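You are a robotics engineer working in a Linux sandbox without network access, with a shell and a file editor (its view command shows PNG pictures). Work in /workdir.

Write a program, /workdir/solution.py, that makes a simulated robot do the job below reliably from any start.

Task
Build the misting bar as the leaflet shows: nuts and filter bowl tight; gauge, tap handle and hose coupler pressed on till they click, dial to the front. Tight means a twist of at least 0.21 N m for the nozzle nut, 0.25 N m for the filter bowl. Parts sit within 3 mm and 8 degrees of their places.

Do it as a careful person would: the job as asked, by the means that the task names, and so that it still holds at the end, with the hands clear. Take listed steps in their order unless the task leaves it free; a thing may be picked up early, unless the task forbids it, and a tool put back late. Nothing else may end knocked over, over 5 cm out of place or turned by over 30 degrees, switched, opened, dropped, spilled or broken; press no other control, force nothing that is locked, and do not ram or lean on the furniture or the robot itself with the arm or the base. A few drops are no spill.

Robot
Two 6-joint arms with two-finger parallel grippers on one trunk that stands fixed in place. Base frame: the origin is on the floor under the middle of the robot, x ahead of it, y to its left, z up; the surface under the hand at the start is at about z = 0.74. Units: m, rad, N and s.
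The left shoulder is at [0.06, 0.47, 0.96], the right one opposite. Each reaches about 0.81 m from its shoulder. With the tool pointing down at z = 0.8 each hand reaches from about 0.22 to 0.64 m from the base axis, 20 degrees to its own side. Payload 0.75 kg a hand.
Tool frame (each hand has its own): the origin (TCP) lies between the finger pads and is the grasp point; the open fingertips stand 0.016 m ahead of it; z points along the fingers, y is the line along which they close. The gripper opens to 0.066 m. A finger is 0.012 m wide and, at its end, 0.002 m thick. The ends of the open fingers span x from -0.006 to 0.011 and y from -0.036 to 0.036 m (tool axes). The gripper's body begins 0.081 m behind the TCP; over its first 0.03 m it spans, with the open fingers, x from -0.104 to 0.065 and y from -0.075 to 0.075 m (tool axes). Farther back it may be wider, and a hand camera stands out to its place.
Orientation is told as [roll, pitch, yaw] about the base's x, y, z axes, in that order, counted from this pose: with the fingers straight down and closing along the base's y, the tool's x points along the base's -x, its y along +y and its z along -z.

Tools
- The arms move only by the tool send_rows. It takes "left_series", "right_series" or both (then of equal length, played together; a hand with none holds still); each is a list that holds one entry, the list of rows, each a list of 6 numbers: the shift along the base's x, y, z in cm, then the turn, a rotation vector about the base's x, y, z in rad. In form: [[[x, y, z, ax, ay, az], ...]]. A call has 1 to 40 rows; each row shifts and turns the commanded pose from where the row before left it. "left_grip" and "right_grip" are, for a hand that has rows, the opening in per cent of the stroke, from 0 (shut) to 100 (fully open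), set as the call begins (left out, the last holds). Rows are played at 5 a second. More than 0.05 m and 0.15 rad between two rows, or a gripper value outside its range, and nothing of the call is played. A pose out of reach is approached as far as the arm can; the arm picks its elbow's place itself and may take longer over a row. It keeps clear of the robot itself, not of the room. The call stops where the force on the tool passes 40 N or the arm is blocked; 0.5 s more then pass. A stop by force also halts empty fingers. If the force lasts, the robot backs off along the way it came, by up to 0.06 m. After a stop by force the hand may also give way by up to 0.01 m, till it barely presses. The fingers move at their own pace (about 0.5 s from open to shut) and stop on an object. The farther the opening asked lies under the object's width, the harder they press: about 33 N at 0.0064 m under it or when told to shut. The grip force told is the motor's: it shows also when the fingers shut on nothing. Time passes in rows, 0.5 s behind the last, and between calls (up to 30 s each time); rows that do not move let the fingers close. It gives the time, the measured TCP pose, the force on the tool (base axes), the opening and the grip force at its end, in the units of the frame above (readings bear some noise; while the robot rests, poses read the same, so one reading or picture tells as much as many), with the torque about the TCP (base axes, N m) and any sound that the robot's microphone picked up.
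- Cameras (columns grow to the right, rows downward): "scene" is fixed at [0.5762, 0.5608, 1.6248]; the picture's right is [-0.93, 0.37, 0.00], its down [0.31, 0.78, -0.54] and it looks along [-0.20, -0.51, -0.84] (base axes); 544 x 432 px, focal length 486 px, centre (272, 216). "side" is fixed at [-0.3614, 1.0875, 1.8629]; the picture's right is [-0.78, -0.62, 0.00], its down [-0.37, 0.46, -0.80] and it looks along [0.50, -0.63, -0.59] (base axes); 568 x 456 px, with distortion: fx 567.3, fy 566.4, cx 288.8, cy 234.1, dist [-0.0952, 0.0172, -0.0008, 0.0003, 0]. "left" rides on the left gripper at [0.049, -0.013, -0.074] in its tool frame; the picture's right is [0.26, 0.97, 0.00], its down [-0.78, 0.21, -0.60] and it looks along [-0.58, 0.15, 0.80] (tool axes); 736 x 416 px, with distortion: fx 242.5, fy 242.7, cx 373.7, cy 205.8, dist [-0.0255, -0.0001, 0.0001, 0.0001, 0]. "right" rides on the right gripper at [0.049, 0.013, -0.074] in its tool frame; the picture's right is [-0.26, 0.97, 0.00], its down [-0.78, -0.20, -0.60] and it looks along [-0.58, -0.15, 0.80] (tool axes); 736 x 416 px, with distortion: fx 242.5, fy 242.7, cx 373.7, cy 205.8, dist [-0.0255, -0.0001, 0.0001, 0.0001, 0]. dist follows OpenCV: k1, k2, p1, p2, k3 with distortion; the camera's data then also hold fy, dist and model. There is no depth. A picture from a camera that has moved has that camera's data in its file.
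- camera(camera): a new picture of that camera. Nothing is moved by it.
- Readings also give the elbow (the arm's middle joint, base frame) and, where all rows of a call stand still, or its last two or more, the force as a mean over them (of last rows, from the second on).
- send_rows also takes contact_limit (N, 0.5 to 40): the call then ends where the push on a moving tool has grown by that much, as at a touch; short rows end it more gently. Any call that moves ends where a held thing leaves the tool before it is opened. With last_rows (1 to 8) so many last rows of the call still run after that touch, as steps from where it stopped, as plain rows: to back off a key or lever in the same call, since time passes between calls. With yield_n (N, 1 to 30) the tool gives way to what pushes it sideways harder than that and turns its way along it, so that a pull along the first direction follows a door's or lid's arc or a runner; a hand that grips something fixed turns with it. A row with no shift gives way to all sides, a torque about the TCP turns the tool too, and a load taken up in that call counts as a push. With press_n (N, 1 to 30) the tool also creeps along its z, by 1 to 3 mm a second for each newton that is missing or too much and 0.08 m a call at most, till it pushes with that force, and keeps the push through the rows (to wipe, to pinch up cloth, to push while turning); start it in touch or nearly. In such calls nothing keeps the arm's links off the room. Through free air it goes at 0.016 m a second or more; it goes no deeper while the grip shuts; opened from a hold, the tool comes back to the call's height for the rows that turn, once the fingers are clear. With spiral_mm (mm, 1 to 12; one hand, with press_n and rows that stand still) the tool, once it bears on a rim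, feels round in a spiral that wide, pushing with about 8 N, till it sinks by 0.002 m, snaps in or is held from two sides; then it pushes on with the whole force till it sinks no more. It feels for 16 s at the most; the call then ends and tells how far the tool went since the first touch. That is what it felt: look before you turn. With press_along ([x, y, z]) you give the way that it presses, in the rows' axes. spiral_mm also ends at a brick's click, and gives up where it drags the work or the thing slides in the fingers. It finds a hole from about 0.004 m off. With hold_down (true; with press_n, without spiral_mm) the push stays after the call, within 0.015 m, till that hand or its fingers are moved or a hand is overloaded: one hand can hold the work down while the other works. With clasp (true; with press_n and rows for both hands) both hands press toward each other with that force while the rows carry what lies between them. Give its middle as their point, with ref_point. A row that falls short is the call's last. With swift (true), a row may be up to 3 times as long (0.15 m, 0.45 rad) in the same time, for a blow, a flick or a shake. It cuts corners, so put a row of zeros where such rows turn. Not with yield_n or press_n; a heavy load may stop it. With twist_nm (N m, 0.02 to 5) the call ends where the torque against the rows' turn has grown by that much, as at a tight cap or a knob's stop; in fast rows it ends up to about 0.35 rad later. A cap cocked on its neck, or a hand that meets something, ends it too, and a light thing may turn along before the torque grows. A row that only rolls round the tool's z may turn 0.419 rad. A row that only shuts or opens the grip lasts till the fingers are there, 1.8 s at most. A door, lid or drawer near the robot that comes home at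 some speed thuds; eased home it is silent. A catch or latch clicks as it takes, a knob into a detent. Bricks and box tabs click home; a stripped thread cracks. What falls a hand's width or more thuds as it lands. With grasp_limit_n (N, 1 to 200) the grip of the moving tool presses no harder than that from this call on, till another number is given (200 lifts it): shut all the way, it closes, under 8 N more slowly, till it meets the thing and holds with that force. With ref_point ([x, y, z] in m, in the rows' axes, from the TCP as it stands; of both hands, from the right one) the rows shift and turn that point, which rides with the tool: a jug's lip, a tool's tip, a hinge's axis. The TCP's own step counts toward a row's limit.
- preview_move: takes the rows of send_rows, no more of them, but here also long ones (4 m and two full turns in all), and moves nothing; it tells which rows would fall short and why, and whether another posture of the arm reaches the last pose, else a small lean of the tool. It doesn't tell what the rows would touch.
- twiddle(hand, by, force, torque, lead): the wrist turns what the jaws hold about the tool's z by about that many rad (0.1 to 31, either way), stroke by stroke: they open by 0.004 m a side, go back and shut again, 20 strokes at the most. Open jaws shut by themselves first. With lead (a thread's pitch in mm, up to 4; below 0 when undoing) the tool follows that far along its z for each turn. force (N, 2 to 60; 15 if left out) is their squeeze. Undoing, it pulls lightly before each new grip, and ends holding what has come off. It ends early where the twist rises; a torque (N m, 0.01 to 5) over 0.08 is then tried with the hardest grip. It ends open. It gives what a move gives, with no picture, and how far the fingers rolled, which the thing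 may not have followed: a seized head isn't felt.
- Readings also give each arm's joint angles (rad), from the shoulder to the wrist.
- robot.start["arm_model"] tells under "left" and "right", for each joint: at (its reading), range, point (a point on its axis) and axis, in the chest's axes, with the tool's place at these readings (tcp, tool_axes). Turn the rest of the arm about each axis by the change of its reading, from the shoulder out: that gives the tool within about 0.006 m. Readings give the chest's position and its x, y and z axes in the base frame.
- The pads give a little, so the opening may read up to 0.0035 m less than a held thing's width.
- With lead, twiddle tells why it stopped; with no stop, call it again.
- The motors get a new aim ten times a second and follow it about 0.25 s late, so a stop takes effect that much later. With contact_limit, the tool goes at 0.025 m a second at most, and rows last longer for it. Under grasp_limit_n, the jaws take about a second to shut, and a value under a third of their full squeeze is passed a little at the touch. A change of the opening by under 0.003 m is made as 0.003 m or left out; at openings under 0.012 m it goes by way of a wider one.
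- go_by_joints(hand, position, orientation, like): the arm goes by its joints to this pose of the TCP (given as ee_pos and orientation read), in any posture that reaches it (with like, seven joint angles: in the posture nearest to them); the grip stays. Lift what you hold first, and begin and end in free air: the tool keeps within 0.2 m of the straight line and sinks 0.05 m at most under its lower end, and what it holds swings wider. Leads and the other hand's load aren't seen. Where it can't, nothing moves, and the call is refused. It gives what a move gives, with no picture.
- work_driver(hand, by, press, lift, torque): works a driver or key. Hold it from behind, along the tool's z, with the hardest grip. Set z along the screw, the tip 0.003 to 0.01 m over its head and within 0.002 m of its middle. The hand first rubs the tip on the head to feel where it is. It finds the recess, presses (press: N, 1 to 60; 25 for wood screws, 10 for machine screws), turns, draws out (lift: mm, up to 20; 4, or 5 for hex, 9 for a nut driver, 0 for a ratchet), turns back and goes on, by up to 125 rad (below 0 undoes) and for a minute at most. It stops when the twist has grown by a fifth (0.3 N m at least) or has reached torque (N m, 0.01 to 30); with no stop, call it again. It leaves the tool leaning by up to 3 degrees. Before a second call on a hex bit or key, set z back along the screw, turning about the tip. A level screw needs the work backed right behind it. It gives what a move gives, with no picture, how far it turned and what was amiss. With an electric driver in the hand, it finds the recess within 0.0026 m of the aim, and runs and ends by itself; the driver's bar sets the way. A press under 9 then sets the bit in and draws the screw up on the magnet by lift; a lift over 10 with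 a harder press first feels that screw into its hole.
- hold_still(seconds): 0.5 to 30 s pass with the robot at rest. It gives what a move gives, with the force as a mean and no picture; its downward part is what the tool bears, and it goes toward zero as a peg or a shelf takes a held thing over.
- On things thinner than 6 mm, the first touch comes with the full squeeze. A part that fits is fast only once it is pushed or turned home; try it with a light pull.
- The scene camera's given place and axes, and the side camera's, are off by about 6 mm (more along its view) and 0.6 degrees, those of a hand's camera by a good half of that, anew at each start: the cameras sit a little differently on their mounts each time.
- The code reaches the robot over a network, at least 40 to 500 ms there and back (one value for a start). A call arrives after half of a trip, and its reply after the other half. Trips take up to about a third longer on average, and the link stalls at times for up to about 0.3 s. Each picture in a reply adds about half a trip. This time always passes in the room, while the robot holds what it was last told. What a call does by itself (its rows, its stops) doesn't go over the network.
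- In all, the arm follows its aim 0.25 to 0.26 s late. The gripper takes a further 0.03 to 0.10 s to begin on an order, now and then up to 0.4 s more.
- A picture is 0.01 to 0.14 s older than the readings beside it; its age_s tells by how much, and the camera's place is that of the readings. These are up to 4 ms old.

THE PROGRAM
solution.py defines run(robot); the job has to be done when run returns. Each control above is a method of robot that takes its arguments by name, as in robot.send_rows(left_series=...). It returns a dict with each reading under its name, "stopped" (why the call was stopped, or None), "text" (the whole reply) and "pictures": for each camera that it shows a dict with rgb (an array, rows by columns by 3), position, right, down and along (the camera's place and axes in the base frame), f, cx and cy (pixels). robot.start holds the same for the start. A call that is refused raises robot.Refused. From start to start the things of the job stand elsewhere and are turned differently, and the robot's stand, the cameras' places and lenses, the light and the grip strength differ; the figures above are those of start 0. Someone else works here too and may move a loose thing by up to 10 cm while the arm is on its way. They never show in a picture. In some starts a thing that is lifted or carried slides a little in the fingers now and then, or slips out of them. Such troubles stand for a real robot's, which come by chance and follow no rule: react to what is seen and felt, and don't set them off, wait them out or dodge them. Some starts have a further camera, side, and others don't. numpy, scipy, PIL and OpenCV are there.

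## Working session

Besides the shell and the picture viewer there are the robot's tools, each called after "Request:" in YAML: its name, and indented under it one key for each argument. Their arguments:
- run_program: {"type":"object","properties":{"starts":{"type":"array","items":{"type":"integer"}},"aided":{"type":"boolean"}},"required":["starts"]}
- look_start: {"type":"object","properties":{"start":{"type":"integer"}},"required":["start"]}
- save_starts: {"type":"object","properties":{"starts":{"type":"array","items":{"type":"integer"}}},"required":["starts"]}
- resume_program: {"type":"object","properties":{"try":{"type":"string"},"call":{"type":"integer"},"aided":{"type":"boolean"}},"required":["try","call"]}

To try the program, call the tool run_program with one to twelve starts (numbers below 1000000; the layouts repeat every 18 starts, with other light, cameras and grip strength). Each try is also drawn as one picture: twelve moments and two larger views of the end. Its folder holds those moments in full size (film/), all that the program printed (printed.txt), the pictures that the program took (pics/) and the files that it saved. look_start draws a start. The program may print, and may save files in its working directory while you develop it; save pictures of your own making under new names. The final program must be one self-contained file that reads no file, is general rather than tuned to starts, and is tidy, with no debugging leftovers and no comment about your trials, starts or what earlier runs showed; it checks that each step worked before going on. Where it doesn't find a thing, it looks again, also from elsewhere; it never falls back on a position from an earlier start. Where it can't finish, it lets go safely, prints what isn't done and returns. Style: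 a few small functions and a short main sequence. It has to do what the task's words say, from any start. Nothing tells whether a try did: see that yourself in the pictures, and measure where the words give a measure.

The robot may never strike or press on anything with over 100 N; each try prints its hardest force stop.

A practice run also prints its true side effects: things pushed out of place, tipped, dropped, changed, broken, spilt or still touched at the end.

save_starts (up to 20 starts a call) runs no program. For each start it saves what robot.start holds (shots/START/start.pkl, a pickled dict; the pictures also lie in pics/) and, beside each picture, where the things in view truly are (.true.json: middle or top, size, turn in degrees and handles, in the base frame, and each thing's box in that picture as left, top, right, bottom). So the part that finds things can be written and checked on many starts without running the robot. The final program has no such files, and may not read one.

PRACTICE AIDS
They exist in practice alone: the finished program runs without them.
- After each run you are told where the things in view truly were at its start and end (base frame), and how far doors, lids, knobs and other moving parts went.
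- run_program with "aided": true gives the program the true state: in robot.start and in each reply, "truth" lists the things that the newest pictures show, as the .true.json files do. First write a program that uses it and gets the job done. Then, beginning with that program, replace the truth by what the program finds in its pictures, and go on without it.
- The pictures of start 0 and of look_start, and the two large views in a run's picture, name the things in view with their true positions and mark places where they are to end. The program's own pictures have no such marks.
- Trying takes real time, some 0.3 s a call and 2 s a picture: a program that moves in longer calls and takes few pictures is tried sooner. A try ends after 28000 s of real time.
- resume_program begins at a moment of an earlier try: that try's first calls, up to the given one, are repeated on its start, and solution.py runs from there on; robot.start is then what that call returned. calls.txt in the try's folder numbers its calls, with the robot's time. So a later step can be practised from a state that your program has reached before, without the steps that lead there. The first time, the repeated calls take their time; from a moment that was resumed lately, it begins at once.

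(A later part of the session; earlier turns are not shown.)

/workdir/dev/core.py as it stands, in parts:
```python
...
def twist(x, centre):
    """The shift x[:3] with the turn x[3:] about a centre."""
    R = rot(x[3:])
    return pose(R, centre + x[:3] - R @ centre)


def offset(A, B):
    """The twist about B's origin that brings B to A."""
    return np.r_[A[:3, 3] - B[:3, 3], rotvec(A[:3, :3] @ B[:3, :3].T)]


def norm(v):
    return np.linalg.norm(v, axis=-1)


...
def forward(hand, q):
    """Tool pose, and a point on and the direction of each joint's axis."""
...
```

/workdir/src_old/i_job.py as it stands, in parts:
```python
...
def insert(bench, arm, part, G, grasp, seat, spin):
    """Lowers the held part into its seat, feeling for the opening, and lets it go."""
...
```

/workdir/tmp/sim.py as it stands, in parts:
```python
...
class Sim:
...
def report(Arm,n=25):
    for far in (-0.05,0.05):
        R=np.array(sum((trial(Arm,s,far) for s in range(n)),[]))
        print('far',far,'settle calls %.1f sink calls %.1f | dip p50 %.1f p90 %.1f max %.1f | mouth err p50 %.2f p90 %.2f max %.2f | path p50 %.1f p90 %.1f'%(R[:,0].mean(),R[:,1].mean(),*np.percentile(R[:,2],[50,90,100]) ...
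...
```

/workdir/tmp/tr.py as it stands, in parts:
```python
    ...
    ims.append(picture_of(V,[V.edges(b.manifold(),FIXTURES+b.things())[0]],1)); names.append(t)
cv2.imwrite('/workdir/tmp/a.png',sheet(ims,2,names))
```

```bash
cd /workdir; awk '$1>=492 && $1<=546' runs/027_start29/trace.txt | grep -v -e ' fit ' -e look | cut -c1-330; cat tmp/sim.py | head -70
```

```text
492 l 43  e [0.8 0.1 3.1] [-3 -0 4] z 59.8 w 46.1 F [5.6 -3.3 -1.4] T [0.09 0.10 0.01] 
494 l 1  e [1.1 -0.5 1.2] [-5 -6 -1] z 61.7 w 46.1 F [0.2 -0.5 -2.0] T [-0.07 -0.07 0.03] 
495 l 1  e [0.3 -0.1 0.1] [-2 1 -1] z 62.8 w 46.1 F [5.0 -4.7 -0.9] T [0.02 0.04 0.00] 
496 l 2  e [0.0 -0.0 -0.2] [2 1 -1] z 63.1 w 28.5 F [3.0 -2.2 -3.6] T [0.00 -0.17 0.06] 
497 l 1 p8 e [-0.1 -0.2 -0.2] [2 1 -1] z 63.1 w 28.5 F [3.0 -1.5 3.3] T [0.09 0.27 -0.04] 
498 l 43 p8 e [0.1 -1.4 2.1] [-7 -5 -201] z 60.8 w 28.3 F [1.5 -2.3 5.6] T [0.19 0.08 -0.18] stopped in row 40 (left hand): the torque grew by the amount asked; the commanded pose is now the measured one
498 ##    turned 4.62 True 0.00 drag [0.5 0.2] pull [0.5 -1.1] at [-3.5 0.4]
499 l 2  e [-0.4 0.3 0.2] [1 2 -4] z 60.6 w 46.3 F [2.8 -2.3 0.8] T [0.07 0.04 0.03] 
500 l 41  e [1.5 -2.3 6.2] [-9 -6 -17] z 56.6 w 46.3 F [2.4 -1.5 -1.5] T [-0.02 0.03 -0.02] 
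501 l 41  e [1.1 -2.0 6.0] [-9 -5 -25] z 56.8 w 46.3 F [4.3 -2.9 -1.3] T [0.06 0.06 0.01] 
503 l 1  e [0.1 -1.0 2.1] [-4 -2 -2] z 60.7 w 46.3 F [0.8 -0.3 -2.3] T [0.03 -0.07 -0.02] 
504 l 1  e [-0.5 -0.5 -0.2] [-2 1 1] z 62.9 w 46.3 F [2.0 -1.0 -1.1] T [0.05 0.00 -0.02] 
505 l 2  e [-0.2 -0.2 -0.5] [-2 3 1] z 63.3 w 28.2 F [3.0 -2.3 -0.4] T [0.26 0.28 0.03] 
506 l 1 p8 e [-0.3 -0.4 -0.6] [0 2 -1] z 63.4 w 28.2 F [5.4 -3.1 10.2] T [0.16 0.05 -0.01] 
507 l 3 p8 e [-0.4 -0.2 -0.5] [-0 2 -28] z 63.3 w 28.2 F [-2.1 2.0 6.4] T [-0.26 -0.32 0.22] 
508 l 3 p8 e [-0.3 -0.3 -0.5] [1 2 -37] z 63.3 w 28.2 F [-1.3 1.2 5.3] T [0.14 0.06 0.30] 
509 l 3 p8 e [-0.4 -0.3 -0.4] [2 3 -46] z 63.2 w 28.2 F [-0.5 0.2 7.8] T [0.20 0.17 0.44] 
509 ##    turned 0.19 False 0.44 drag [0.4 0.3] pull [0.2 -1.3] at [-3.4 0.5]
510 l 2  e [-0.8 0.2 -0.3] [2 4 -45] z 63.1 w 46.1 F [2.6 -2.2 1.0] T [0.05 0.03 0.01] left hand out of reach, approached as far as the arm can: row 1 (row 1: the arm can't take that pose from this posture; short by 0.0 m and 0.052 rad)
511 l 4  e [-1.6 1.1 0.0] [15 18 -47] z 93.0 w 46.1 F [0.9 -0.8 -2.2] T [-0.02 -0.05 0.01] 
512 ##    sighted 0.68 True [0.2 -0.0 -0.2 4.8 -5.3 0.0] z [50.6]
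512 ## == STEP 11 nozzle nut real 1364 cpu 281
512 ## nozzle nut direct left cost 0.4 lean 12 w [31.0] [-178.1 325.9 0.0] tilt 0 dir -14 yaw -75 -> [-3.1 38.2 55.5] tilt 0 dir 81 yaw -45
513 l 38  e [-2.7 2.7 -0.7] [12 -35 -41] z 56.7 w 46.1 F [0.0 -0.4 1.0] T [0.00 0.06 -0.04] 
515 l 3  e [-1.3 0.1 -0.7] [15 -26 -32] z 32.4 w 46.1 F [1.0 -0.6 1.8] T [-0.03 0.08 -0.06] 
516 l 1  e [-0.3 -0.0 0.5] [3 -19 -17] z 31.2 w 46.1 F [3.0 -0.5 -1.7] T [-0.02 0.06 0.01] 
517 l 1  e [-0.3 -0.0 0.3] [4 -16 -10] z 31.4 w 46.1 F [3.0 -0.2 -1.3] T [0.04 0.06 -0.03] 
519 l 1  e [-0.5 -0.4 -0.1] [3 -9 -11] z 20.1 w 46.1 F [-0.5 0.5 1.7] T [0.02 0.05 -0.06] 
520 l 2  e [0.8 0.1 0.7] [1 -10 -11] z 11.5 w 46.1 F [-0.5 0.2 1.3] T [0.01 0.08 -0.03] 
521 l 2  e [1.0 -0.1 0.8] [1 -10 -11] z 11.4 w 28.6 F [-0.1 0.2 0.9] T [-0.04 -0.05 0.06] 
522 l 4  e [0.0 1.4 1.2] [3 -3 -4] z 45.2 w 28.6 F [-0.4 -0.4 -3.2] T [0.00 -0.07 0.01] 
523 l 24  e [1.3 4.4 -4.4] [31 7 -8] z 114.8 w 28.5 F [-0.5 -0.8 1.7] T [0.06 0.04 0.04] 
524 l 1  e [1.9 3.9 -3.2] [23 1 -6] z 109.6 w 28.5 F [-3.4 2.6 -0.1] T [-0.02 0.03 0.03] 
525 l 1  e [1.7 3.8 -3.1] [22 2 -6] z 109.5 w 28.5 F [-3.1 1.5 0.8] T [-0.01 0.04 0.00] 
526 ##    in hand 0.84 [0.1 0.1 -1.1 -3.2 -2.6 0.7]
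527 l 1  e [2.7 2.2 -1.9] [11 -0 -3] z 102.2 w 28.5 F [-2.1 2.3 0.3] T [0.03 0.06 0.02] 
528 l 1  e [2.0 2.9 -0.2] [11 -0 -3] z 100.5 w 28.5 F [-4.9 3.5 0.6] T [-0.03 -0.01 -0.01] 
529 l 1  e [0.8 2.6 0.4] [10 -2 -1] z 99.9 w 28.5 F [-4.7 4.7 0.1] T [-0.09 -0.08 0.02] 
530 l 1  e [1.1 0.4 -0.6] [-2 -3 2] z 100.9 w 28.5 F [-1.8 1.7 -0.6] T [-0.06 -0.06 0.00] 
531 l 3  e [-0.3 1.9 -0.3] [5 2 -4] z 97.8 w 28.5 F [-0.8 0.6 0.8] T [0.01 -0.04 0.02] 
532 l 3  e [-0.5 2.0 -2.0] [7 4 -4] z 96.7 w 28.5 F [0.8 -1.0 0.9] T [0.03 0.07 -0.01] 
533 l 3  e [-0.4 1.1 0.8] [1 2 -0] z 91.1 w 28.5 F [0.1 -0.5 1.2] T [0.07 -0.04 0.01] 
534 l 3  e [0.6 1.6 0.1] [7 -2 -3] z 88.9 w 28.5 F [2.4 -2.2 0.1] T [0.08 0.05 0.01] 
535 l 3  e [0.5 0.7 1.9] [1 -3 -2] z 84.3 w 28.5 F [-1.7 0.9 0.5] T [0.01 0.07 -0.02] 
536 l 3  e [0.0 -0.1 1.1] [-0 3 -1] z 82.3 w 28.5 F [3.1 -3.0 -0.2] T [0.01 0.10 -0.01] 
537 l 3  e [0.7 0.1 -0.5] [-1 -4 2] z 81.1 w 28.5 F [-3.8 3.5 -0.0] T [0.05 -0.04 -0.02] 
538 l 3  e [-0.6 0.1 0.1] [2 3 -2] z 77.7 w 28.5 F [0.6 -0.7 1.0] T [0.02 0.07 0.00] 
539 l 3  e [0.4 -0.3 0.7] [-2 -2 -2] z 74.3 w 28.5 F [-0.2 0.4 0.9] T [0.06 0.04 -0.03] 
540 l 3  e [-0.0 -0.1 0.0] [-0 1 -0] z 72.1 w 28.5 F [0.6 -0.3 1.1] T [0.08 0.01 0.00] 
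541 l 3  e [0.0 -0.3 -1.1] [-0 1 -0] z 70.4 w 28.5 F [0.3 -0.8 1.4] T [0.05 0.03 -0.01] 
542 l 3  e [0.0 0.1 0.2] [1 2 -2] z 66.2 w 28.5 F [1.2 -0.7 2.6] T [0.09 0.08 -0.02] 
543 l 3  e [-0.1 0.2 -2.6] [-3 -6 1] z 66.2 w 28.5 F [-8.5 7.5 4.7] T [0.13 -0.22 0.01] 
543 ##    sunk, left [0.6]
544 l 2  e [0.0 0.2 -2.6] [-3 -6 1] z 66.2 w 45.5 F [-0.5 0.4 0.3] T [-0.06 0.03 0.02] 
545 l 4  e [0.1 0.5 0.8] [0 -4 -2] z 95.4 w 45.5 F [0.1 -0.6 -1.9] T [-0.05 -0.06 0.00] 
546 ##    sighted 0.74 True [0.1 0.1 0.9 -4.1 -9.6 -0.0] z [56.4]
546 ## screw left lean 12 yaws 0.52 -1.99
import sys; sys.path.insert(0,'/workdir/dev')
from off import *
core.trace=lambda *a:None
class Sim:
    def __init__(s,rng,hand):
        s.rng,s.hand=rng,hand; s.cmd=pose(DOWN,[.35,.2*SIDE[hand],1.0]); s.q=inverse(hand,s.cmd); s.off=rng.normal(0,5e-3,6)*[.5,.7,1,1,1,1]; s.f=rng.uniform(.85,1.1,6); s.n=0; s.log=[]
        s.q=s.q+give(hand,s.q)[0]; s.start=s.reply()
    def reply(s):
        M=forward(s.hand,s.q)[0]; M=twist(s.rng.normal(0,1,6)*np.repeat([1e-4,5e-4],3),M[:3,3])@M; R=M[:3,:3]@DOWN.T; h=s.hand
        return {h+'_orientation':[np.arctan2(R[2,1],R[2,2]),-np.arcsin(R[2,0]),np.arctan2(R[1,0],R[0,0])],h+'_ee_pos':M[:3,3],h+'_grip_width':0.02,h+'_contact_force':[0,0,0],h+'_ft_torque':[0,0,0],'stopped':None,'text':''}
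    def send_rows(s,**kw):
        s.n+=1
        for r in kw[s.hand+'_series'][0]:
            r=np.array(r)*[.01,.01,.01,1,1,1]
            if not r.any(): continue
            s.cmd=twist(r,s.cmd[:3,3])@s.cmd
            a=inverse(s.hand,twist(s.rng.normal(0,1,6)*np.repeat([5e-4,2.5e-3],3),s.cmd[:3,3])@s.cmd)+s.off
            sag,play=give(s.hand,s.q); play=play*s.f; s.q=np.clip(s.q,a+sag-play,a+sag+play)
        s.log.append(forward(s.hand,s.q)[0]); return s.reply()
def trial(Arm,seed,far):
    rng=np.random.default_rng(seed); sim=Sim(rng,'left'); arm=Arm(sim,'left'); res=[]
    for rep in range(6):
        y=rng.choice([.21,.15,.095,.038]); x=far
        for lean in LEANS:
            M=pinching(np.array([x,y,0.087]),lean,-0.7)
            if arm.strain(M)<1.2: break
        arm.travel(pinching(np.array([rng.uniform(-.18,0),.35,0.05]),0.2,-0.4)); arm.settle(pinching(np.array([-.1,.35,0.03]),0.2,-0.4),tries=3)
        arm.travel(shifted(M,UP*.009)); n0=sim.n
        try:
            arm.settle(shifted(M,UP*.005),tries=2); M=shifted(M,rng.normal(0,.8e-3,3))
            arm.settle(M,0.7e-3)
        except Setback: res.append((9,9,9,9,9)); continue
        n1=sim.n; low=min(apply(arm.calibration.true(P),PINCH)[2] for P in sim.log[n0:])-apply(M,PINCH)[2]
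        arm.sink(M,0.02); path=np.array([apply(arm.calibration.true(P),PINCH-[0,0,0])+P[:3,:3]@(M[:3,:3].T@[0,0,-0.024]) for P in sim.log[n1-1:]])-apply(M,PINCH)+[0,0,.024]
        k=np.argmax(path[:,2]<-0.003); k=max(k,1); t=np.clip((path[k-1,2]+.003)/(path[k-1,2]-path[k,2]),0,1); at=path[k-1]*(1-t)+path[k]*t
        res.append((n1-n0,sim.n-n1,-low*1e3,norm(at[:2])*1e3,norm(path[:,:2]).max()*1e3))
    return res
def report(Arm,n=25):
    for far in (-0.05,0.05):
        R=np.array(sum((trial(Arm,s,far) for s in range(n)),[]))
        print('far',far,'settle calls %.1f sink calls %.1f | dip p50 %.1f p90 %.1f max %.1f | mouth err p50 %.2f p90 %.2f max %.2f | path p50 %.1f p90 %.1f'%(R[:,0].mean(),R[:,1].mean(),*np.percentile(R[:,2],[50,90,100]),*np.percentile(R[:,3],[50,90,100]),*np.percentile(R[:,4],[50,90])),'fails',(R[:,3]==9).sum())
if __name__=='__main__': report(core.Arm)
```

```bash
cd /workdir; cat > tmp/sim2.py <<'E'
import sys; sys.path.insert(0,'/workdir/tmp')
from sim import *
import sim
class Cart(core.Arm):
    Q=0.08; FAR=0.0; GATE=False
    def start_afresh(s):
        super().start_afresh(); s.doubt=3.
    def attempt(s,*poses,**kw):
        s.before=s.read; return super().attempt(*poses,**kw)
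    def trim(s):
        s.doubt+=s.Q+s.FAR*norm(offset(s.read,s.before)[:3])
        gain=s.doubt/(s.doubt+1); s.doubt*=1-gain
        s.aim=twist(gain*offset(s.read,forward(s.hand,s.due)[0]),s.aim[:3,3])@s.aim
def run(A,off,jump):
    init=Sim.__init__
    def i2(s,rng,hand):
        init(s,rng,hand); s.off*=off; s.cmd=twist(rng.normal(0,1,6)*np.repeat([3e-3,0.02],3)*jump,s.cmd[:3,3])@s.cmd
    Sim.__init__=i2; report(A,12); Sim.__init__=init
for off,jump in ((0.4,0),(0.4,1),(1,1)):
    print('off',off,'jump',jump); print('joint'); run(core.Arm,off,jump)
    for Q,FAR in ((0.08,0),(0.08,5),(0.2,5)):
        Cart.Q,Cart.FAR=Q,FAR; print('cart',Q,FAR); run(Cart,off,jump)
E
python tmp/sim2.py
```

```text
off 0.4 jump 0
joint
far -0.05 settle calls 3.6 sink calls 7.7 | dip p50 0.2 p90 1.3 max 3.2 | mouth err p50 0.62 p90 1.11 max 1.93 | path p50 1.7 p90 2.3 fails 0
far 0.05 settle calls 3.8 sink calls 7.5 | dip p50 0.4 p90 2.4 max 4.8 | mouth err p50 0.52 p90 1.09 max 1.51 | path p50 1.6 p90 2.2 fails 0
cart 0.08 0
far -0.05 settle calls 3.4 sink calls 7.7 | dip p50 0.3 p90 1.5 max 4.3 | mouth err p50 0.56 p90 1.10 max 1.81 | path p50 1.6 p90 2.6 fails 0
far 0.05 settle calls 3.8 sink calls 7.6 | dip p50 0.5 p90 2.8 max 5.5 | mouth err p50 0.52 p90 1.10 max 1.76 | path p50 1.6 p90 2.3 fails 0
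cart 0.08 5
far -0.05 settle calls 3.6 sink calls 7.6 | dip p50 0.4 p90 1.5 max 4.1 | mouth err p50 0.68 p90 1.14 max 2.42 | path p50 1.7 p90 2.3 fails 0
far 0.05 settle calls 4.2 sink calls 7.5 | dip p50 0.8 p90 2.6 max 4.7 | mouth err p50 0.66 p90 1.18 max 2.55 | path p50 1.7 p90 2.5 fails 0
cart 0.2 5
far -0.05 settle calls 3.9 sink calls 7.5 | dip p50 0.3 p90 1.8 max 4.4 | mouth err p50 0.60 p90 1.14 max 1.60 | path p50 1.7 p90 2.3 fails 0
far 0.05 settle calls 4.1 sink calls 7.6 | dip p50 0.8 p90 2.8 max 5.9 | mouth err p50 0.64 p90 1.18 max 2.08 | path p50 1.8 p90 2.6 fails 0
off 0.4 jump 1
joint
far -0.05 settle calls 5.3 sink calls 7.1 | dip p50 0.9 p90 3.5 max 5.5 | mouth err p50 1.17 p90 3.04 max 4.43 | path p50 2.1 p90 4.1 fails 0
far 0.05 settle calls 5.6 sink calls 7.3 | dip p50 1.3 p90 5.6 max 9.0 | mouth err p50 1.29 p90 3.64 max 9.00 | path p50 2.4 p90 5.1 fails 4
cart 0.08 0
far -0.05 settle calls 3.6 sink calls 7.6 | dip p50 0.4 p90 2.1 max 4.8 | mouth err p50 0.59 p90 0.94 max 1.21 | path p50 1.7 p90 2.6 fails 0
far 0.05 settle calls 3.9 sink calls 7.5 | dip p50 0.5 p90 2.5 max 5.6 | mouth err p50 0.57 p90 1.03 max 1.80 | path p50 1.6 p90 2.5 fails 0
cart 0.08 5
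far -0.05 settle calls 3.6 sink calls 7.6 | dip p50 0.2 p90 1.4 max 2.6 | mouth err p50 0.63 p90 1.24 max 1.63 | path p50 1.6 p90 2.3 fails 0
far 0.05 settle calls 4.4 sink calls 7.5 | dip p50 0.8 p90 2.9 max 4.8 | mouth err p50 0.66 p90 1.22 max 2.65 | path p50 1.6 p90 2.4 fails 0
cart 0.2 5
far -0.05 settle calls 3.9 sink calls 7.6 | dip p50 0.6 p90 1.9 max 3.1 | mouth err p50 0.63 p90 1.08 max 1.35 | path p50 1.6 p90 2.3 fails 0
far 0.05 settle calls 4.3 sink calls 7.6 | dip p50 0.8 p90 2.8 max 5.2 | mouth err p50 0.65 p90 1.21 max 2.40 | path p50 1.8 p90 2.3 fails 0
off 1 jump 1
jointTraceback (most recent call last):
  File "/workdir/tmp/sim2.py", line 20, in <module>
    print('off',off,'jump',jump); print('joint'); run(core.Arm,off,jump)
                                                  ~~~^^^^^^^^^^^^^^^^^^^
  File "/workdir/tmp/sim2.py", line 18, in run
    Sim.__init__=i2; report(A,12); Sim.__init__=init
                     ~~~~~~^^^^^^
  File "/workdir/tmp/sim.py", line 40, in report
    R=np.array(sum((trial(Arm,s,far) for s in range(n)),[]))
               ~~~^^^^^^^^^^^^^^^^^^^^^^^^^^^^^^^^^^^^^^^^^
  File "/workdir/tmp/sim.py", line 40, in <genexpr>
    R=np.array(sum((trial(Arm,s,far) for s in range(n)),[]))
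                    ~~~~~^^^^^^^^^^^
  File "/workdir/tmp/sim.py", line 27, in trial
    arm.travel(pinching(np.array([rng.uniform(-.18,0),.35,0.05]),0.2,-0.4)); arm.settle(pinching(np.array([-.1,.35,0.03]),0.2,-0.4),tries=3)
                                                                             ~~~~~~~~~~^^^^^^^^^^^^^^^^^^^^^^^^^^^^^^^^^^^^^^^^^^^^^^^^^^^^^
  File "/workdir/dev/core.py", line 993, in settle
    raise Setback(f'the {self.hand} hand does not get to its place')
core.Setback: the left hand does not get to its place
```

```bash
cd /workdir; wc -l src/*.py; cat src/a_base.py src/b_model.py src/b_parts.py
```

```text
  227 src/a_base.py
   84 src/b_model.py
   99 src/b_parts.py
  203 src/c_vision.py
   76 src/d_arm.py
  155 src/e_find.py
  196 src/f_move.py
   84 src/g_plan.py
  164 src/h_bench.py
  364 src/i_job.py
 1652 total
"""Builds the misting bar: finds each part with the hand cameras, fits it and checks it.

All places are in the bench frame: origin under the manifold's middle on the mat, axes as the base's.
"""
from functools import partial
from itertools import product

import cv2
import numpy as np

MM = 1e-3
UP = np.array([0., 0., 1.])
SIDE = {'left': 1, 'right': -1}


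# ---------------------------------------------------------------- poses

def rot(w):
    return cv2.Rodrigues(np.asarray(w, float))[0]


def rotvec(R):
    w = np.array([R[2, 1] - R[1, 2], R[0, 2] - R[2, 0], R[1, 0] - R[0, 1]]) / 2
    s, c = np.linalg.norm(w), (np.trace(R) - 1) / 2
    if s < 1e-3 and c < 0:
        return cv2.Rodrigues(np.array(R))[0].ravel()
    return w * np.arctan2(s, c) / max(s, 1e-12)


def rx(a):
    return rot([a, 0, 0])


def ry(a):
    return rot([0, a, 0])


def rz(a):
    return rot([0, 0, a])


def pose(R=np.eye(3), p=(0, 0, 0)):
    M = np.eye(4)
    M[:3, :3], M[:3, 3] = R, p
    return M


def inv(M):
    return pose(M[:3, :3].T, -M[:3, :3].T @ M[:3, 3])


def apply(M, X):
    return np.asarray(X) @ M[:3, :3].T + M[:3, 3]


def shifted(M, d):
    return pose(M[:3, :3], M[:3, 3] + d)


def twist(x, centre):
    """The shift x[:3] with the turn x[3:] about a centre."""
    R = rot(x[3:])
    return pose(R, centre + x[:3] - R @ centre)


def offset(A, B):
    """The twist about B's origin that brings B to A."""
    return np.r_[A[:3, 3] - B[:3, 3], rotvec(A[:3, :3] @ B[:3, :3].T)]


def norm(v):
    return np.linalg.norm(v, axis=-1)


def unit(v):
    return v / np.maximum(norm(v), 1e-12)[..., None]


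def angle(a, b):
    return np.arccos(np.clip(unit(a) @ unit(b), -1, 1))


# ---------------------------------------------------------------- arm kinematics (base frame)

DOWN = np.diag([-1., 1., -1.])
UPPER_ARM, FOREARM, HAND = np.array([0.06, 0, 0.3]), 0.3, 0.2
JOINT_LOW = np.array([-3., -1.7, 0.38, -2.9, 0.12, -2.95])
JOINT_HIGH = np.array([3., 1.2, 2.75, 2.9, 2.1, 2.95])


def shoulder(hand):
    return np.array([0.06, 0.47 * SIDE[hand], 0.96])


def forward(hand, q):
    """Tool pose, and a point on and the direction of each joint's axis."""
    A = rz(q[0])
    B = A @ ry(q[1])
    C = B @ ry(q[2])
    D = C @ rz(q[3])
    F = D @ ry(q[4])
    start = shoulder(hand)
    elbow = start + B @ UPPER_ARM
    wrist = elbow + C[:, 2] * FOREARM
    return (pose(F @ rz(q[5]), wrist + F[:, 2] * HAND), np.array([start, start, elbow, wrist, wrist, wrist]),
            np.array([UP, A[:, 1], B[:, 1], C[:, 2], D[:, 1], F[:, 2]]))


def inverse(hand, M):
    """Joint angles for a tool pose; the arm is stretched toward a pose out of reach."""
    w = M[:3, 3] - M[:3, 2] * HAND - shoulder(hand)
    upper, crank = norm(UPPER_ARM), np.arctan2(UPPER_ARM[0], UPPER_ARM[2])
    bend = np.arccos(np.clip((w @ w - upper ** 2 - FOREARM ** 2) / (2 * upper * FOREARM), -1, 1))
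    waist = np.arctan2(w[1], w[0])
    lift = (np.arctan2(norm(w[:2]), w[2]) - crank
            - np.arctan2(FOREARM * np.sin(bend), upper + FOREARM * np.cos(bend)))
    R = (rz(waist) @ ry(lift + bend + crank)).T @ M[:3, :3]
    return np.array([waist, lift, bend + crank, np.arctan2(R[1, 2], R[0, 2]),
                     np.arccos(np.clip(R[2, 2], -1, 1)), np.arctan2(R[2, 1], -R[2, 0])])


# ---------------------------------------------------------------- shapes

class Shape:
    """Convex solids, each (round, pose, half sizes, colour); a round one is a cone's frustum along its z."""

    def __init__(self, solids):
        self.solids = solids
        self.round, self.pose, self.size, self.rgb = (np.array(column) for column in zip(*solids))
        self.radius = np.where(self.round, np.hypot(self.size[:, :2].max(1), self.size[:, 2]), norm(self.size))

    def at(self, M):
        return Shape([(rnd, M @ P, size, rgb) for rnd, P, size, rgb in self.solids])

    def lit(self, light):
        return Shape([(rnd, P, size, light * np.array(rgb)) for rnd, P, size, rgb in self.solids])

    def __add__(self, other):
        return Shape(self.solids + other.solids) if other else self

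    def points(self, j, U):
        """Points of the solids j, given in coordinates that run from -1 to 1 across each."""
        z = self.size[j]
        r = (z[:, 0] + z[:, 1] + (z[:, 1] - z[:, 0]) * U[:, 2]) / 2
        P = U * np.where(self.round[j, None], np.c_[r, r, z[:, 2]], z)
        return np.einsum('kab,kb->ka', self.pose[j, :3, :3], P) + self.pose[j, :3, 3]

    def distance(self, X, within=0.03):
        """Least signed distance of the points X from the solids."""
        i, j = np.nonzero(norm(X[:, None] - self.pose[:, :3, 3]) < self.radius + within)
        p, z = np.einsum('kab,ka->kb', self.pose[j, :3, :3], X[i] - self.pose[j, :3, 3]), self.size[j]
        r = (z[:, 0] + z[:, 1] + (z[:, 1] - z[:, 0]) * np.clip(p[:, 2] / z[:, 2], -1, 1)) / 2
        d = np.abs(p) - z
        d[self.round[j], :2] = np.c_[norm(p[:, :2]) - r, 0 * r - 1][self.round[j]]
        return (norm(np.maximum(d, 0)) + np.minimum(d.max(1), 0)).min(initial=within)

    def cast(self, eye, D):
        """Nearest solid (or -1), its distance and its normal along the unit rays D."""
        v = self.pose[:, :3, 3] - eye
        gap = norm(v) ** 2 - self.radius ** 2
        i, j = np.nonzero(D @ v.T >= np.where(gap > 0, np.sqrt(np.abs(gap)), -np.inf))
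        R, z, rnd, k = self.pose[:, :3, :3], self.size[j], self.round[j], np.arange(len(i))
        p, d = np.einsum('jab,ja->jb', R, -v)[j], np.einsum('kab,ka->kb', R[j], D[i])
        d = np.where(np.abs(d) < 1e-9, 1e-9, d)
        enter, leave = (-np.sign(d) * z - p) / d, (np.sign(d) * z - p) / d
        face = np.where(rnd, 2, enter.argmax(1))
        t, n = enter[k, face], np.zeros_like(d)
        n[k, face] = -np.sign(d[k, face])
        taper = (z[:, 1] - z[:, 0]) / (2 * z[:, 2])
        r = (z[:, 0] + z[:, 1]) / 2 + taper * p[:, 2]
        a = d[:, 0] ** 2 + d[:, 1] ** 2 - (taper * d[:, 2]) ** 2
        b = p[:, 0] * d[:, 0] + p[:, 1] * d[:, 1] - taper * d[:, 2] * r
        c = p[:, 0] ** 2 + p[:, 1] ** 2 - r * r
        cap, root = (a * t + 2 * b) * t + c <= 0, (-b - np.sqrt(np.maximum(b * b - a * c, 0))) / a
        wall = rnd & ~cap & (b * b > a * c) & (root >= t) & (root <= leave[:, 2])
        hit = np.where(rnd, cap | wall, t < leave.min(1))
        t = np.where(wall, root, t)
        n[wall] = unit(np.c_[unit((p + t[:, None] * d)[wall, :2]), -taper[wall]])
        k = k[hit & (t > 0)]
        k = k[np.argsort(-t[k])]
        who, far, N = np.full(len(D), -1), np.full(len(D), 9.), np.zeros((len(D), 3))
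        who[i[k]], far[i[k]], N[i[k]] = j[k], t[k], np.einsum('kab,kb->ka', R[j[k]], n[k])
        return who, far, N

    def outline(self, eye, gap):
        """Points on the solids' edges and limbs as seen from eye: solid, coordinates, and those of a neighbour."""
        found = []
        for j, (rnd, M, z, _) in enumerate(self.solids):
            e = (eye - M[:3, 3]) @ M[:3, :3]
            step, flat = gap * max(norm(e) - self.radius[j] / 2, 0.1), z[2] < 0.2 * MM

            def ticks(half):
                n = max(1, int(2 * half / step))
                return ((np.arange(n) + .5) * 2 / n - 1)[:, None] + [0, 1e-3]

            if rnd:
                for side in (1,) if flat else (-1, 1):
                    a = ticks(max(np.pi * z[max(side, 0)], 4 * step)) * np.pi
                    found.append((j, np.dstack([np.cos(a), np.sin(a), 0 * a + side])))
                c = (z[0] + z[1] + (z[1] - z[0]) * e[2] / z[2]) / 2 / max(norm(e[:2]), 1e-9)
                if abs(c) < 1 and z[2] > step / 4:
                    t = ticks(z[2])
                    for a in np.arctan2(e[1], e[0]) + np.arccos(c) * np.array([-1, 1]):
                        found.append((j, np.dstack([0 * t + np.cos(a), 0 * t + np.sin(a), t])))
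                continue
            for k in range(2 if flat else 3):
                t, m, n = ticks(z[k]), (k + 1) % 3, (k + 2) % 3
                for a, b in (-1, -1), (-1, 1), (1, -1), (1, 1):
                    if (a * e[m] > z[m] or b * e[n] > z[n]) and not (flat and (b, a)[k] < 0):
                        found.append((j, np.roll(np.dstack([t, 0 * t + a, 0 * t + b]), k, 2)))
        U = np.concatenate([u for _, u in found])
        return np.concatenate([np.full(len(u), j) for j, u in found]), U[:, 0], U[:, 1]


def box(centre, size, rgb, yaw=0.):
    """A box, in millimetres."""
    return [(False, pose(rz(yaw), np.array(centre) * MM), np.array(size) * MM / 2, rgb)]


def turned(rgb, *profile, at=(0, 0, 0), axis=np.eye(3)):
    """A turned body from (height, diameter) pairs, in millimetres."""
    return [(True, pose(axis, (at + axis[:, 2] * (z0 + z1) / 2) * MM), np.array([d0, d1, z1 - z0]) * MM / 2, rgb)
            for (z0, d0), (z1, d1) in zip(profile, profile[1:]) if z1 > z0]


def disc(rgb, z, diameter, **place):
    return turned(rgb, (z, diameter), (z + 0.1, diameter), **place)


# ---------------------------------------------------------------- the bench and the hand (mm)

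MAT, TABLE, STEEL, LABEL = (104, 135, 143), (125, 132, 134), (168, 171, 172), (80, 125, 75)
WHITE, GREY, MESH, HOLE = (203, 204, 204), (148, 156, 156), (105, 115, 118), (75, 78, 78)
BLACK, DARK, BRASS, GLASS = (52, 57, 59), (11, 12, 12), (160, 132, 52), (100, 121, 137)
ORANGE, BLUE, GREEN, LIME = (208, 115, 48), (52, 93, 195), (78, 162, 90), (110, 195, 62)
RED, YELLOW = (185, 67, 60), (202, 185, 60)
ALONG_Y, FACING_FRONT = rx(-np.pi / 2), ry(-np.pi / 2)
OUTLET_Y = (211.8, 153.8, 95.8, 37.8)
FILTER_Y, GAUGE_Y, TAP_Y, SPIGOT_Y = -35., -104.9, -160.9, -214.8
TABLE_Z = -7.5


def manifold(bands):
    s = box((0, 0, 4), (79.1, 478.7, 8.1), (100, 130, 138)) + box((0, 0, 8.1), (79.1, 478.7, .1), STEEL)
    s += box((-28.6, 124.9, 8.2), (15.7, 149.6, .2), LABEL)
    s += turned(WHITE, (-215, 25), (228, 25), (228, 27.5), (236.5, 27.5), at=(0, 0, 25.8), axis=ALONG_Y)
    for y, band in zip(OUTLET_Y, bands):
        at = (0, y, 0)
        s += turned(WHITE, (26, 18), (39, 26.8), (46.3, 26.8), (46.3, 22.4), (59.4, 22.4), at=at)
        s += turned(band, (39.1, 27.4), (46.1, 27.4), at=at) + disc(HOLE, 59.4, 13.4, at=at)
    at = (0, FILTER_Y, 0)
    s += turned(BLACK, (12, 46.6), (40.8, 46.6), (40.8, 53.6), (46.6, 53.6), (46.6, 41.6), (59.2, 41.6), at=at)
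    s += disc(DARK, 59.2, 26.6, at=at)
    at = (0, GAUGE_Y, 0)
    s += turned(WHITE, (25.8, 27.1), (39.8, 27.1), (39.8, 21), (54.6, 21), at=at) + disc(HOLE, 54.6, 9.8, at=at)
    s += turned(BRASS, (12, 31.9), (40.4, 31.9), (48.7, 17.2), at=(0, TAP_Y, 0))
    s += box((0, TAP_Y, 52.9), (4.8, 8.9, 8.4), GREY)
    s += turned(WHITE, (14, 29.1), (44.8, 29.1), at=(0, SPIGOT_Y, 0))
    s += turned(BRASS, (44.8, 14.2), (62.4, 14.2), at=(0, SPIGOT_Y, 0))
    for y in 182.7, 66.7, -132.9:
        s += box((0, y, 23.1), (29.8, 8.6, 30.1), BLACK)
    return Shape(s)


def table():
    s = box((90, 0, TABLE_Z - 10), (700, 1300, 20), TABLE) + box((-49.8, 0, -3.8), (340, 879.8, 7.4), MAT)
    for y, width, top, hole in (285, 30.3, 22, 13), (342, 26.4, 10, 8.4):
        s += box((-35, y, top / 2), (220.7, width, top), WHITE)
        for x in -125, -65, -5, 55:
            s += disc(HOLE, top, hole, at=(x, y, 0))
    for x in -46, -14:
        s += box((x, -300, 4.7), (6, 64, 9.5), WHITE)
    s += box((-29.9, -385.2, 8.1), (30.1, 30.1, 16.2), WHITE) + disc(HOLE, 16.2, 9.5, at=(-29.9, -385.2, 0))
    return Shape(s)


FIXTURES = table()
MOUNT = {'left': pose(rot([-0.5445, -0.4191, 1.263]), [0.0487, -0.0127, -0.074]),
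         'right': pose(rot([-0.4489, -0.5835, 1.7597]), [0.0485, 0.0133, -0.0748])}
STROKE = 0.066
PINCH = np.array([3.2, 0, 12]) * MM
FINGER_EDGES = np.array([[(-1.3, -0.1, 15.85), (-25.2, 6.6, -49.6)], [(-1.3, -0.1, 15.85), (7.3, 0, 16)],
                         [(8.4, 2, 16), (19.6, 26.3, -39.6)]])
FINGER_WEDGE = np.array([(-1.3, 0, 16), (8.4, 0, 16), (8.4, 2, 16), (-1.3, 2, 16),
                         (-25.2, 6.6, -50), (19.6, 5.6, -39.6), (19.6, 26.3, -39.6), (-21.5, 26.3, -39.6)])
FINGER_BASE = np.array([(x, y, z) for y in (6.5, 26.5) for x, z in (
    (19, -38), (28, -45), (31, -53), (29, -62), (23, -68), (23, -85), (-28, -85), (-28, -56), (-25, -49))])


def both_fingers(points, opening):
    """Points of one finger (mm, y from its tip's face) for each of the two, in the tool frame."""
    return [(points * MM + [0, opening / 2, 0]) * [1, side, 1] for side in (-1, 1)]


def skin(corners, n):
    """Points on the edges and inside of a block given by two faces of four corners each."""
    a, b, c = (t[..., None] for t in np.meshgrid(*[np.linspace(0, 1, k) for k in n], indexing='ij'))
    low, high = ((1 - b) * ((1 - a) * f[0] + a * f[1]) + b * ((1 - a) * f[3] + a * f[2]) for f in (corners[:4], corners[4:]))
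    return ((1 - c) * low + c * high).reshape(-1, 3)


def block(x0, x1, y0, y1, z0, z1, n):
    return skin(np.array([(x, y, z) for z in (z0, z1) for x, y in ((x0, y0), (x1, y0), (x1, y1), (x0, y1))]), n)


FINGER_TIP = skin(FINGER_WEDGE, (4, 2, 15))
FINGER_ROOT = block(-28, 30, 6.5, 27, -48, -78, (4, 2, 3))
PALM = np.r_[block(-104, 65, -75, 75, -81, -140, (9, 8, 2)), block(35, 72, -38, 38, -62, -81, (3, 5, 1)),
             block(-45, 45, -45, 45, -185, -240, (2, 2, 2))] * MM
BEHIND = Shape(box((250, 190, 55), (190, 300, 125), GREY)
               + [(False, pose(ry(0.42), (0.275, -0.19, 0.135)), np.array([0.04, 0.255, 0.175]), GREY)])


# ---------------------------------------------------------------- the parts (mm, z up as fitted, origin at the foot)

LEANS = np.radians([0, 12, 24, 34, 42, 50, 57, 64, 77, 90, 103, 120, 140])


def pinching(point, lean, yaw=0.):
    """The tool's pose when it pinches a point, leaning about the closing line."""
    R = rz(yaw) @ ry(-lean) @ DOWN
    return pose(R, point - R @ PINCH)


class Grasp:
    """A way to hold a part: the tool's pose on it, the width between the fingers, how far they open, and a price."""

    def __init__(self, G, width, room, price):
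        self.G, self.width, self.opening, self.price = G, width * MM, min((width + room) * MM, STROKE), price


def pinches(point, width, turn=np.eye(3), leans=np.r_[LEANS, -LEANS[1:]], price=0.):
    """The grasps across a width at a point of a part: at all leans, and for tight spots shallower and narrower."""
    return [Grasp(pose(turn, np.array(point) * MM) @ pinching(np.zeros(3), lean) @ pose(p=-UP * shallow * MM),
                  width, room, price + extra)
            for lean in leans for shallow, room, extra in ((0, 15, 0), (2.5, 10, 0.8), (4.5, 7, 3))]


def endwise(length):
    """The grasps across the two ends of a lying part."""
    return pinches((0, 0, length / 2), length, rx(np.pi / 2), [0], 1)


class Kind:
    """A kind of part: its shape, the colour that it is found by, the tilts at which it rests and its grasps."""

    def __init__(self, name, solids, colour, tilts, grasps, symmetry=0):
        self.name, self.shape, self.colour, self.grasps = name, Shape(solids), colour, grasps
        self.symmetry, self.wobble = symmetry, 0.012
        self.spins = np.array([pose(rz(2 * np.pi * k / (symmetry or 24))) for k in range(symmetry or 24)])
        self.hull = np.concatenate([self.shape.points(*self.shape.outline(eye, 0.01)[:2])
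                                    for eye in np.array([[.2, .2, .2], [-.2, -.2, -.2]])])
        self.height = self.hull[:, 2].max()
        self.middle = UP * self.height / 2
        self.extent = norm(self.hull - self.middle).max()
        self.key_height = min(self.height / 2, 15 * MM)
        self.rests, self.stands, self.holders = self.tilted(tilts), self.tilted(tilts), []

    def tilted(self, tilts):
        """The part's turns at these tilts and all headings, each with its middle's height over the ground."""
        turns = [rz(yaw) @ ry(tilt) for tilt in np.radians(tilts)
                 for yaw in (np.arange(18) * np.pi / 9 if self.symmetry or abs(np.sin(tilt)) > 0.1 else [0])]
        return [(R, -((self.hull - self.middle) @ R[2]).min()) for R in turns]

    def turn_between(self, A, B):
        """The angle between two poses, leaving out turns that the part's symmetry hides."""
        if not self.symmetry:
            return angle(A[:3, 2], B[:3, 2])
        return min(norm(offset(spun, B)[3:]) for spun in A @ self.spins)

    def levelled(self, M):
        """The same pose of a round part with its y axis level."""
        return M if self.symmetry else M @ pose(rz(np.arctan2(M[2, 1], M[2, 0]) * (abs(M[2, 2]) < 0.99)))


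def nozzle(name, rgb):
    return Kind(name, turned(rgb, (0, 5.6), (1, 7.7), (6.1, 7.7), (6.1, 18.9), (9, 18.9), (9, 12.9), (21.4, 12.9),
                             (25.1, 8.9)) + disc(WHITE, 25.1, 5), rgb, (0, 43, 103), pinches((0, 0, 17.5), 12.9) + endwise(25.1))


STRAINER = Kind('tip strainer', turned(MESH, (0, 9.7), (1.6, 11.9), (19.5, 11.9))
                + turned(GREEN, (19.5, 18.9), (28.3, 18.9)) + disc((27, 58, 30), 28.3, 9.2),
                GREEN, (0, 50, 80, 180), pinches((0, 0, 24.5), 18.9) + endwise(28.3))
NOZZLES = {ORANGE: nozzle('orange nozzle', ORANGE), BLUE: nozzle('blue nozzle', BLUE)}
NUT = Kind('nozzle nut', turned(BLACK, (0, 31.5), (18.6, 31.5), (18.6, 30.3), (23.6, 30.3), (25.3, 27.5))
           + disc(DARK, 25.3, 14.2), BLACK, (0, 90), pinches((0, 0, 12), 31) + endwise(25.3))
RING = Kind('sealing ring', sum((turned(RED, (-4, 5.4), (4, 5.4), at=rz(a) @ [23.65, 0, 2.3], axis=rz(a) @ ALONG_Y)
                                 for a in np.arange(20) * np.pi / 10), []),
            RED, (0,), pinches((0, 23.5, 3.5), 4)[::3] + pinches((0, -23.5, 3.5), 4)[::3])
SCREEN = Kind('filter screen', turned(YELLOW, (0, 25.5), (5.6, 25.5)) + turned(MESH, (5.6, 23.5), (47.6, 23.5))
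              + turned(YELLOW, (47.6, 25.5), (53.2, 25.5)) + disc((45, 45, 30), 53.2, 17.5)
              + disc((45, 45, 30), -0.1, 17.5), YELLOW, (0, 90), pinches((0, 0, 42), 25) + endwise(53.2))
BOWL = Kind('filter bowl', turned(BLACK, (0, 53.9), (11.4, 53.9)) + turned(GLASS, (11.4, 46.2), (53, 46.2), (56, 43.6)),
            BLACK, (0, 90), pinches((0, 0, 40), 46.2))
GAUGE = Kind('gauge', turned(BRASS, (0, 8.1), (12.5, 8.1), (12.5, 14.9), (22, 14.9))
             + turned(BLACK, (-10.5, 41.4), (10.7, 41.4), at=(0, 0, 42.5), axis=FACING_FRONT)
             + disc(WHITE, 10.7, 38.1, at=(0, 0, 42.5), axis=FACING_FRONT),
             BLACK, (0, 90, -90),
             sum((pinches((0, 0, 42.5), 41.4, rz(yaw), [lean], 2 * (-1.2 < lean < 0.3))
                  for yaw in (0, np.pi) for lean in np.r_[LEANS, -LEANS[1:]]), [])
             + sum((pinches((0, 0, 42.5), 41.4, rx(a), [np.pi / 2, -np.pi / 2], 1) for a in (-.9, -.45, .45, .9)), []), 1)
HANDLE = Kind('tap handle', box((0, 0, 6), (12.8, 18, 12), RED) + box((0, 0, 17.8), (9, 43.3, 11.6), RED),
              RED, (0, 98), pinches((0, 0, 18), 9, rz(np.pi / 2))
              + sum((pinches((x, 0, 17.8), 43.3, price=1)[::3] for x in (-3, 0, 3)), []), 2)
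COUPLER = Kind('hose coupler', turned(LIME, (0, 28.5), (23, 28.5))
               + turned(GREY, (23, 28.2), (30, 23.4), (30, 11.7), (49, 11.7)), LIME, (0, 90), pinches((0, 0, 15), 28) + endwise(49))
RING.rests.append((np.eye(3), 12 * MM))
HANDLE.stands += HANDLE.tilted([14])
GAUGE.stands, GAUGE.wobble = GAUGE.tilted([90, -90]), 0.06
GAUGE.holders = [pose(rz(yaw), np.array([-29.9, -385.2, 3.7]) * MM) for yaw in np.arange(12) * np.pi / 6]
```

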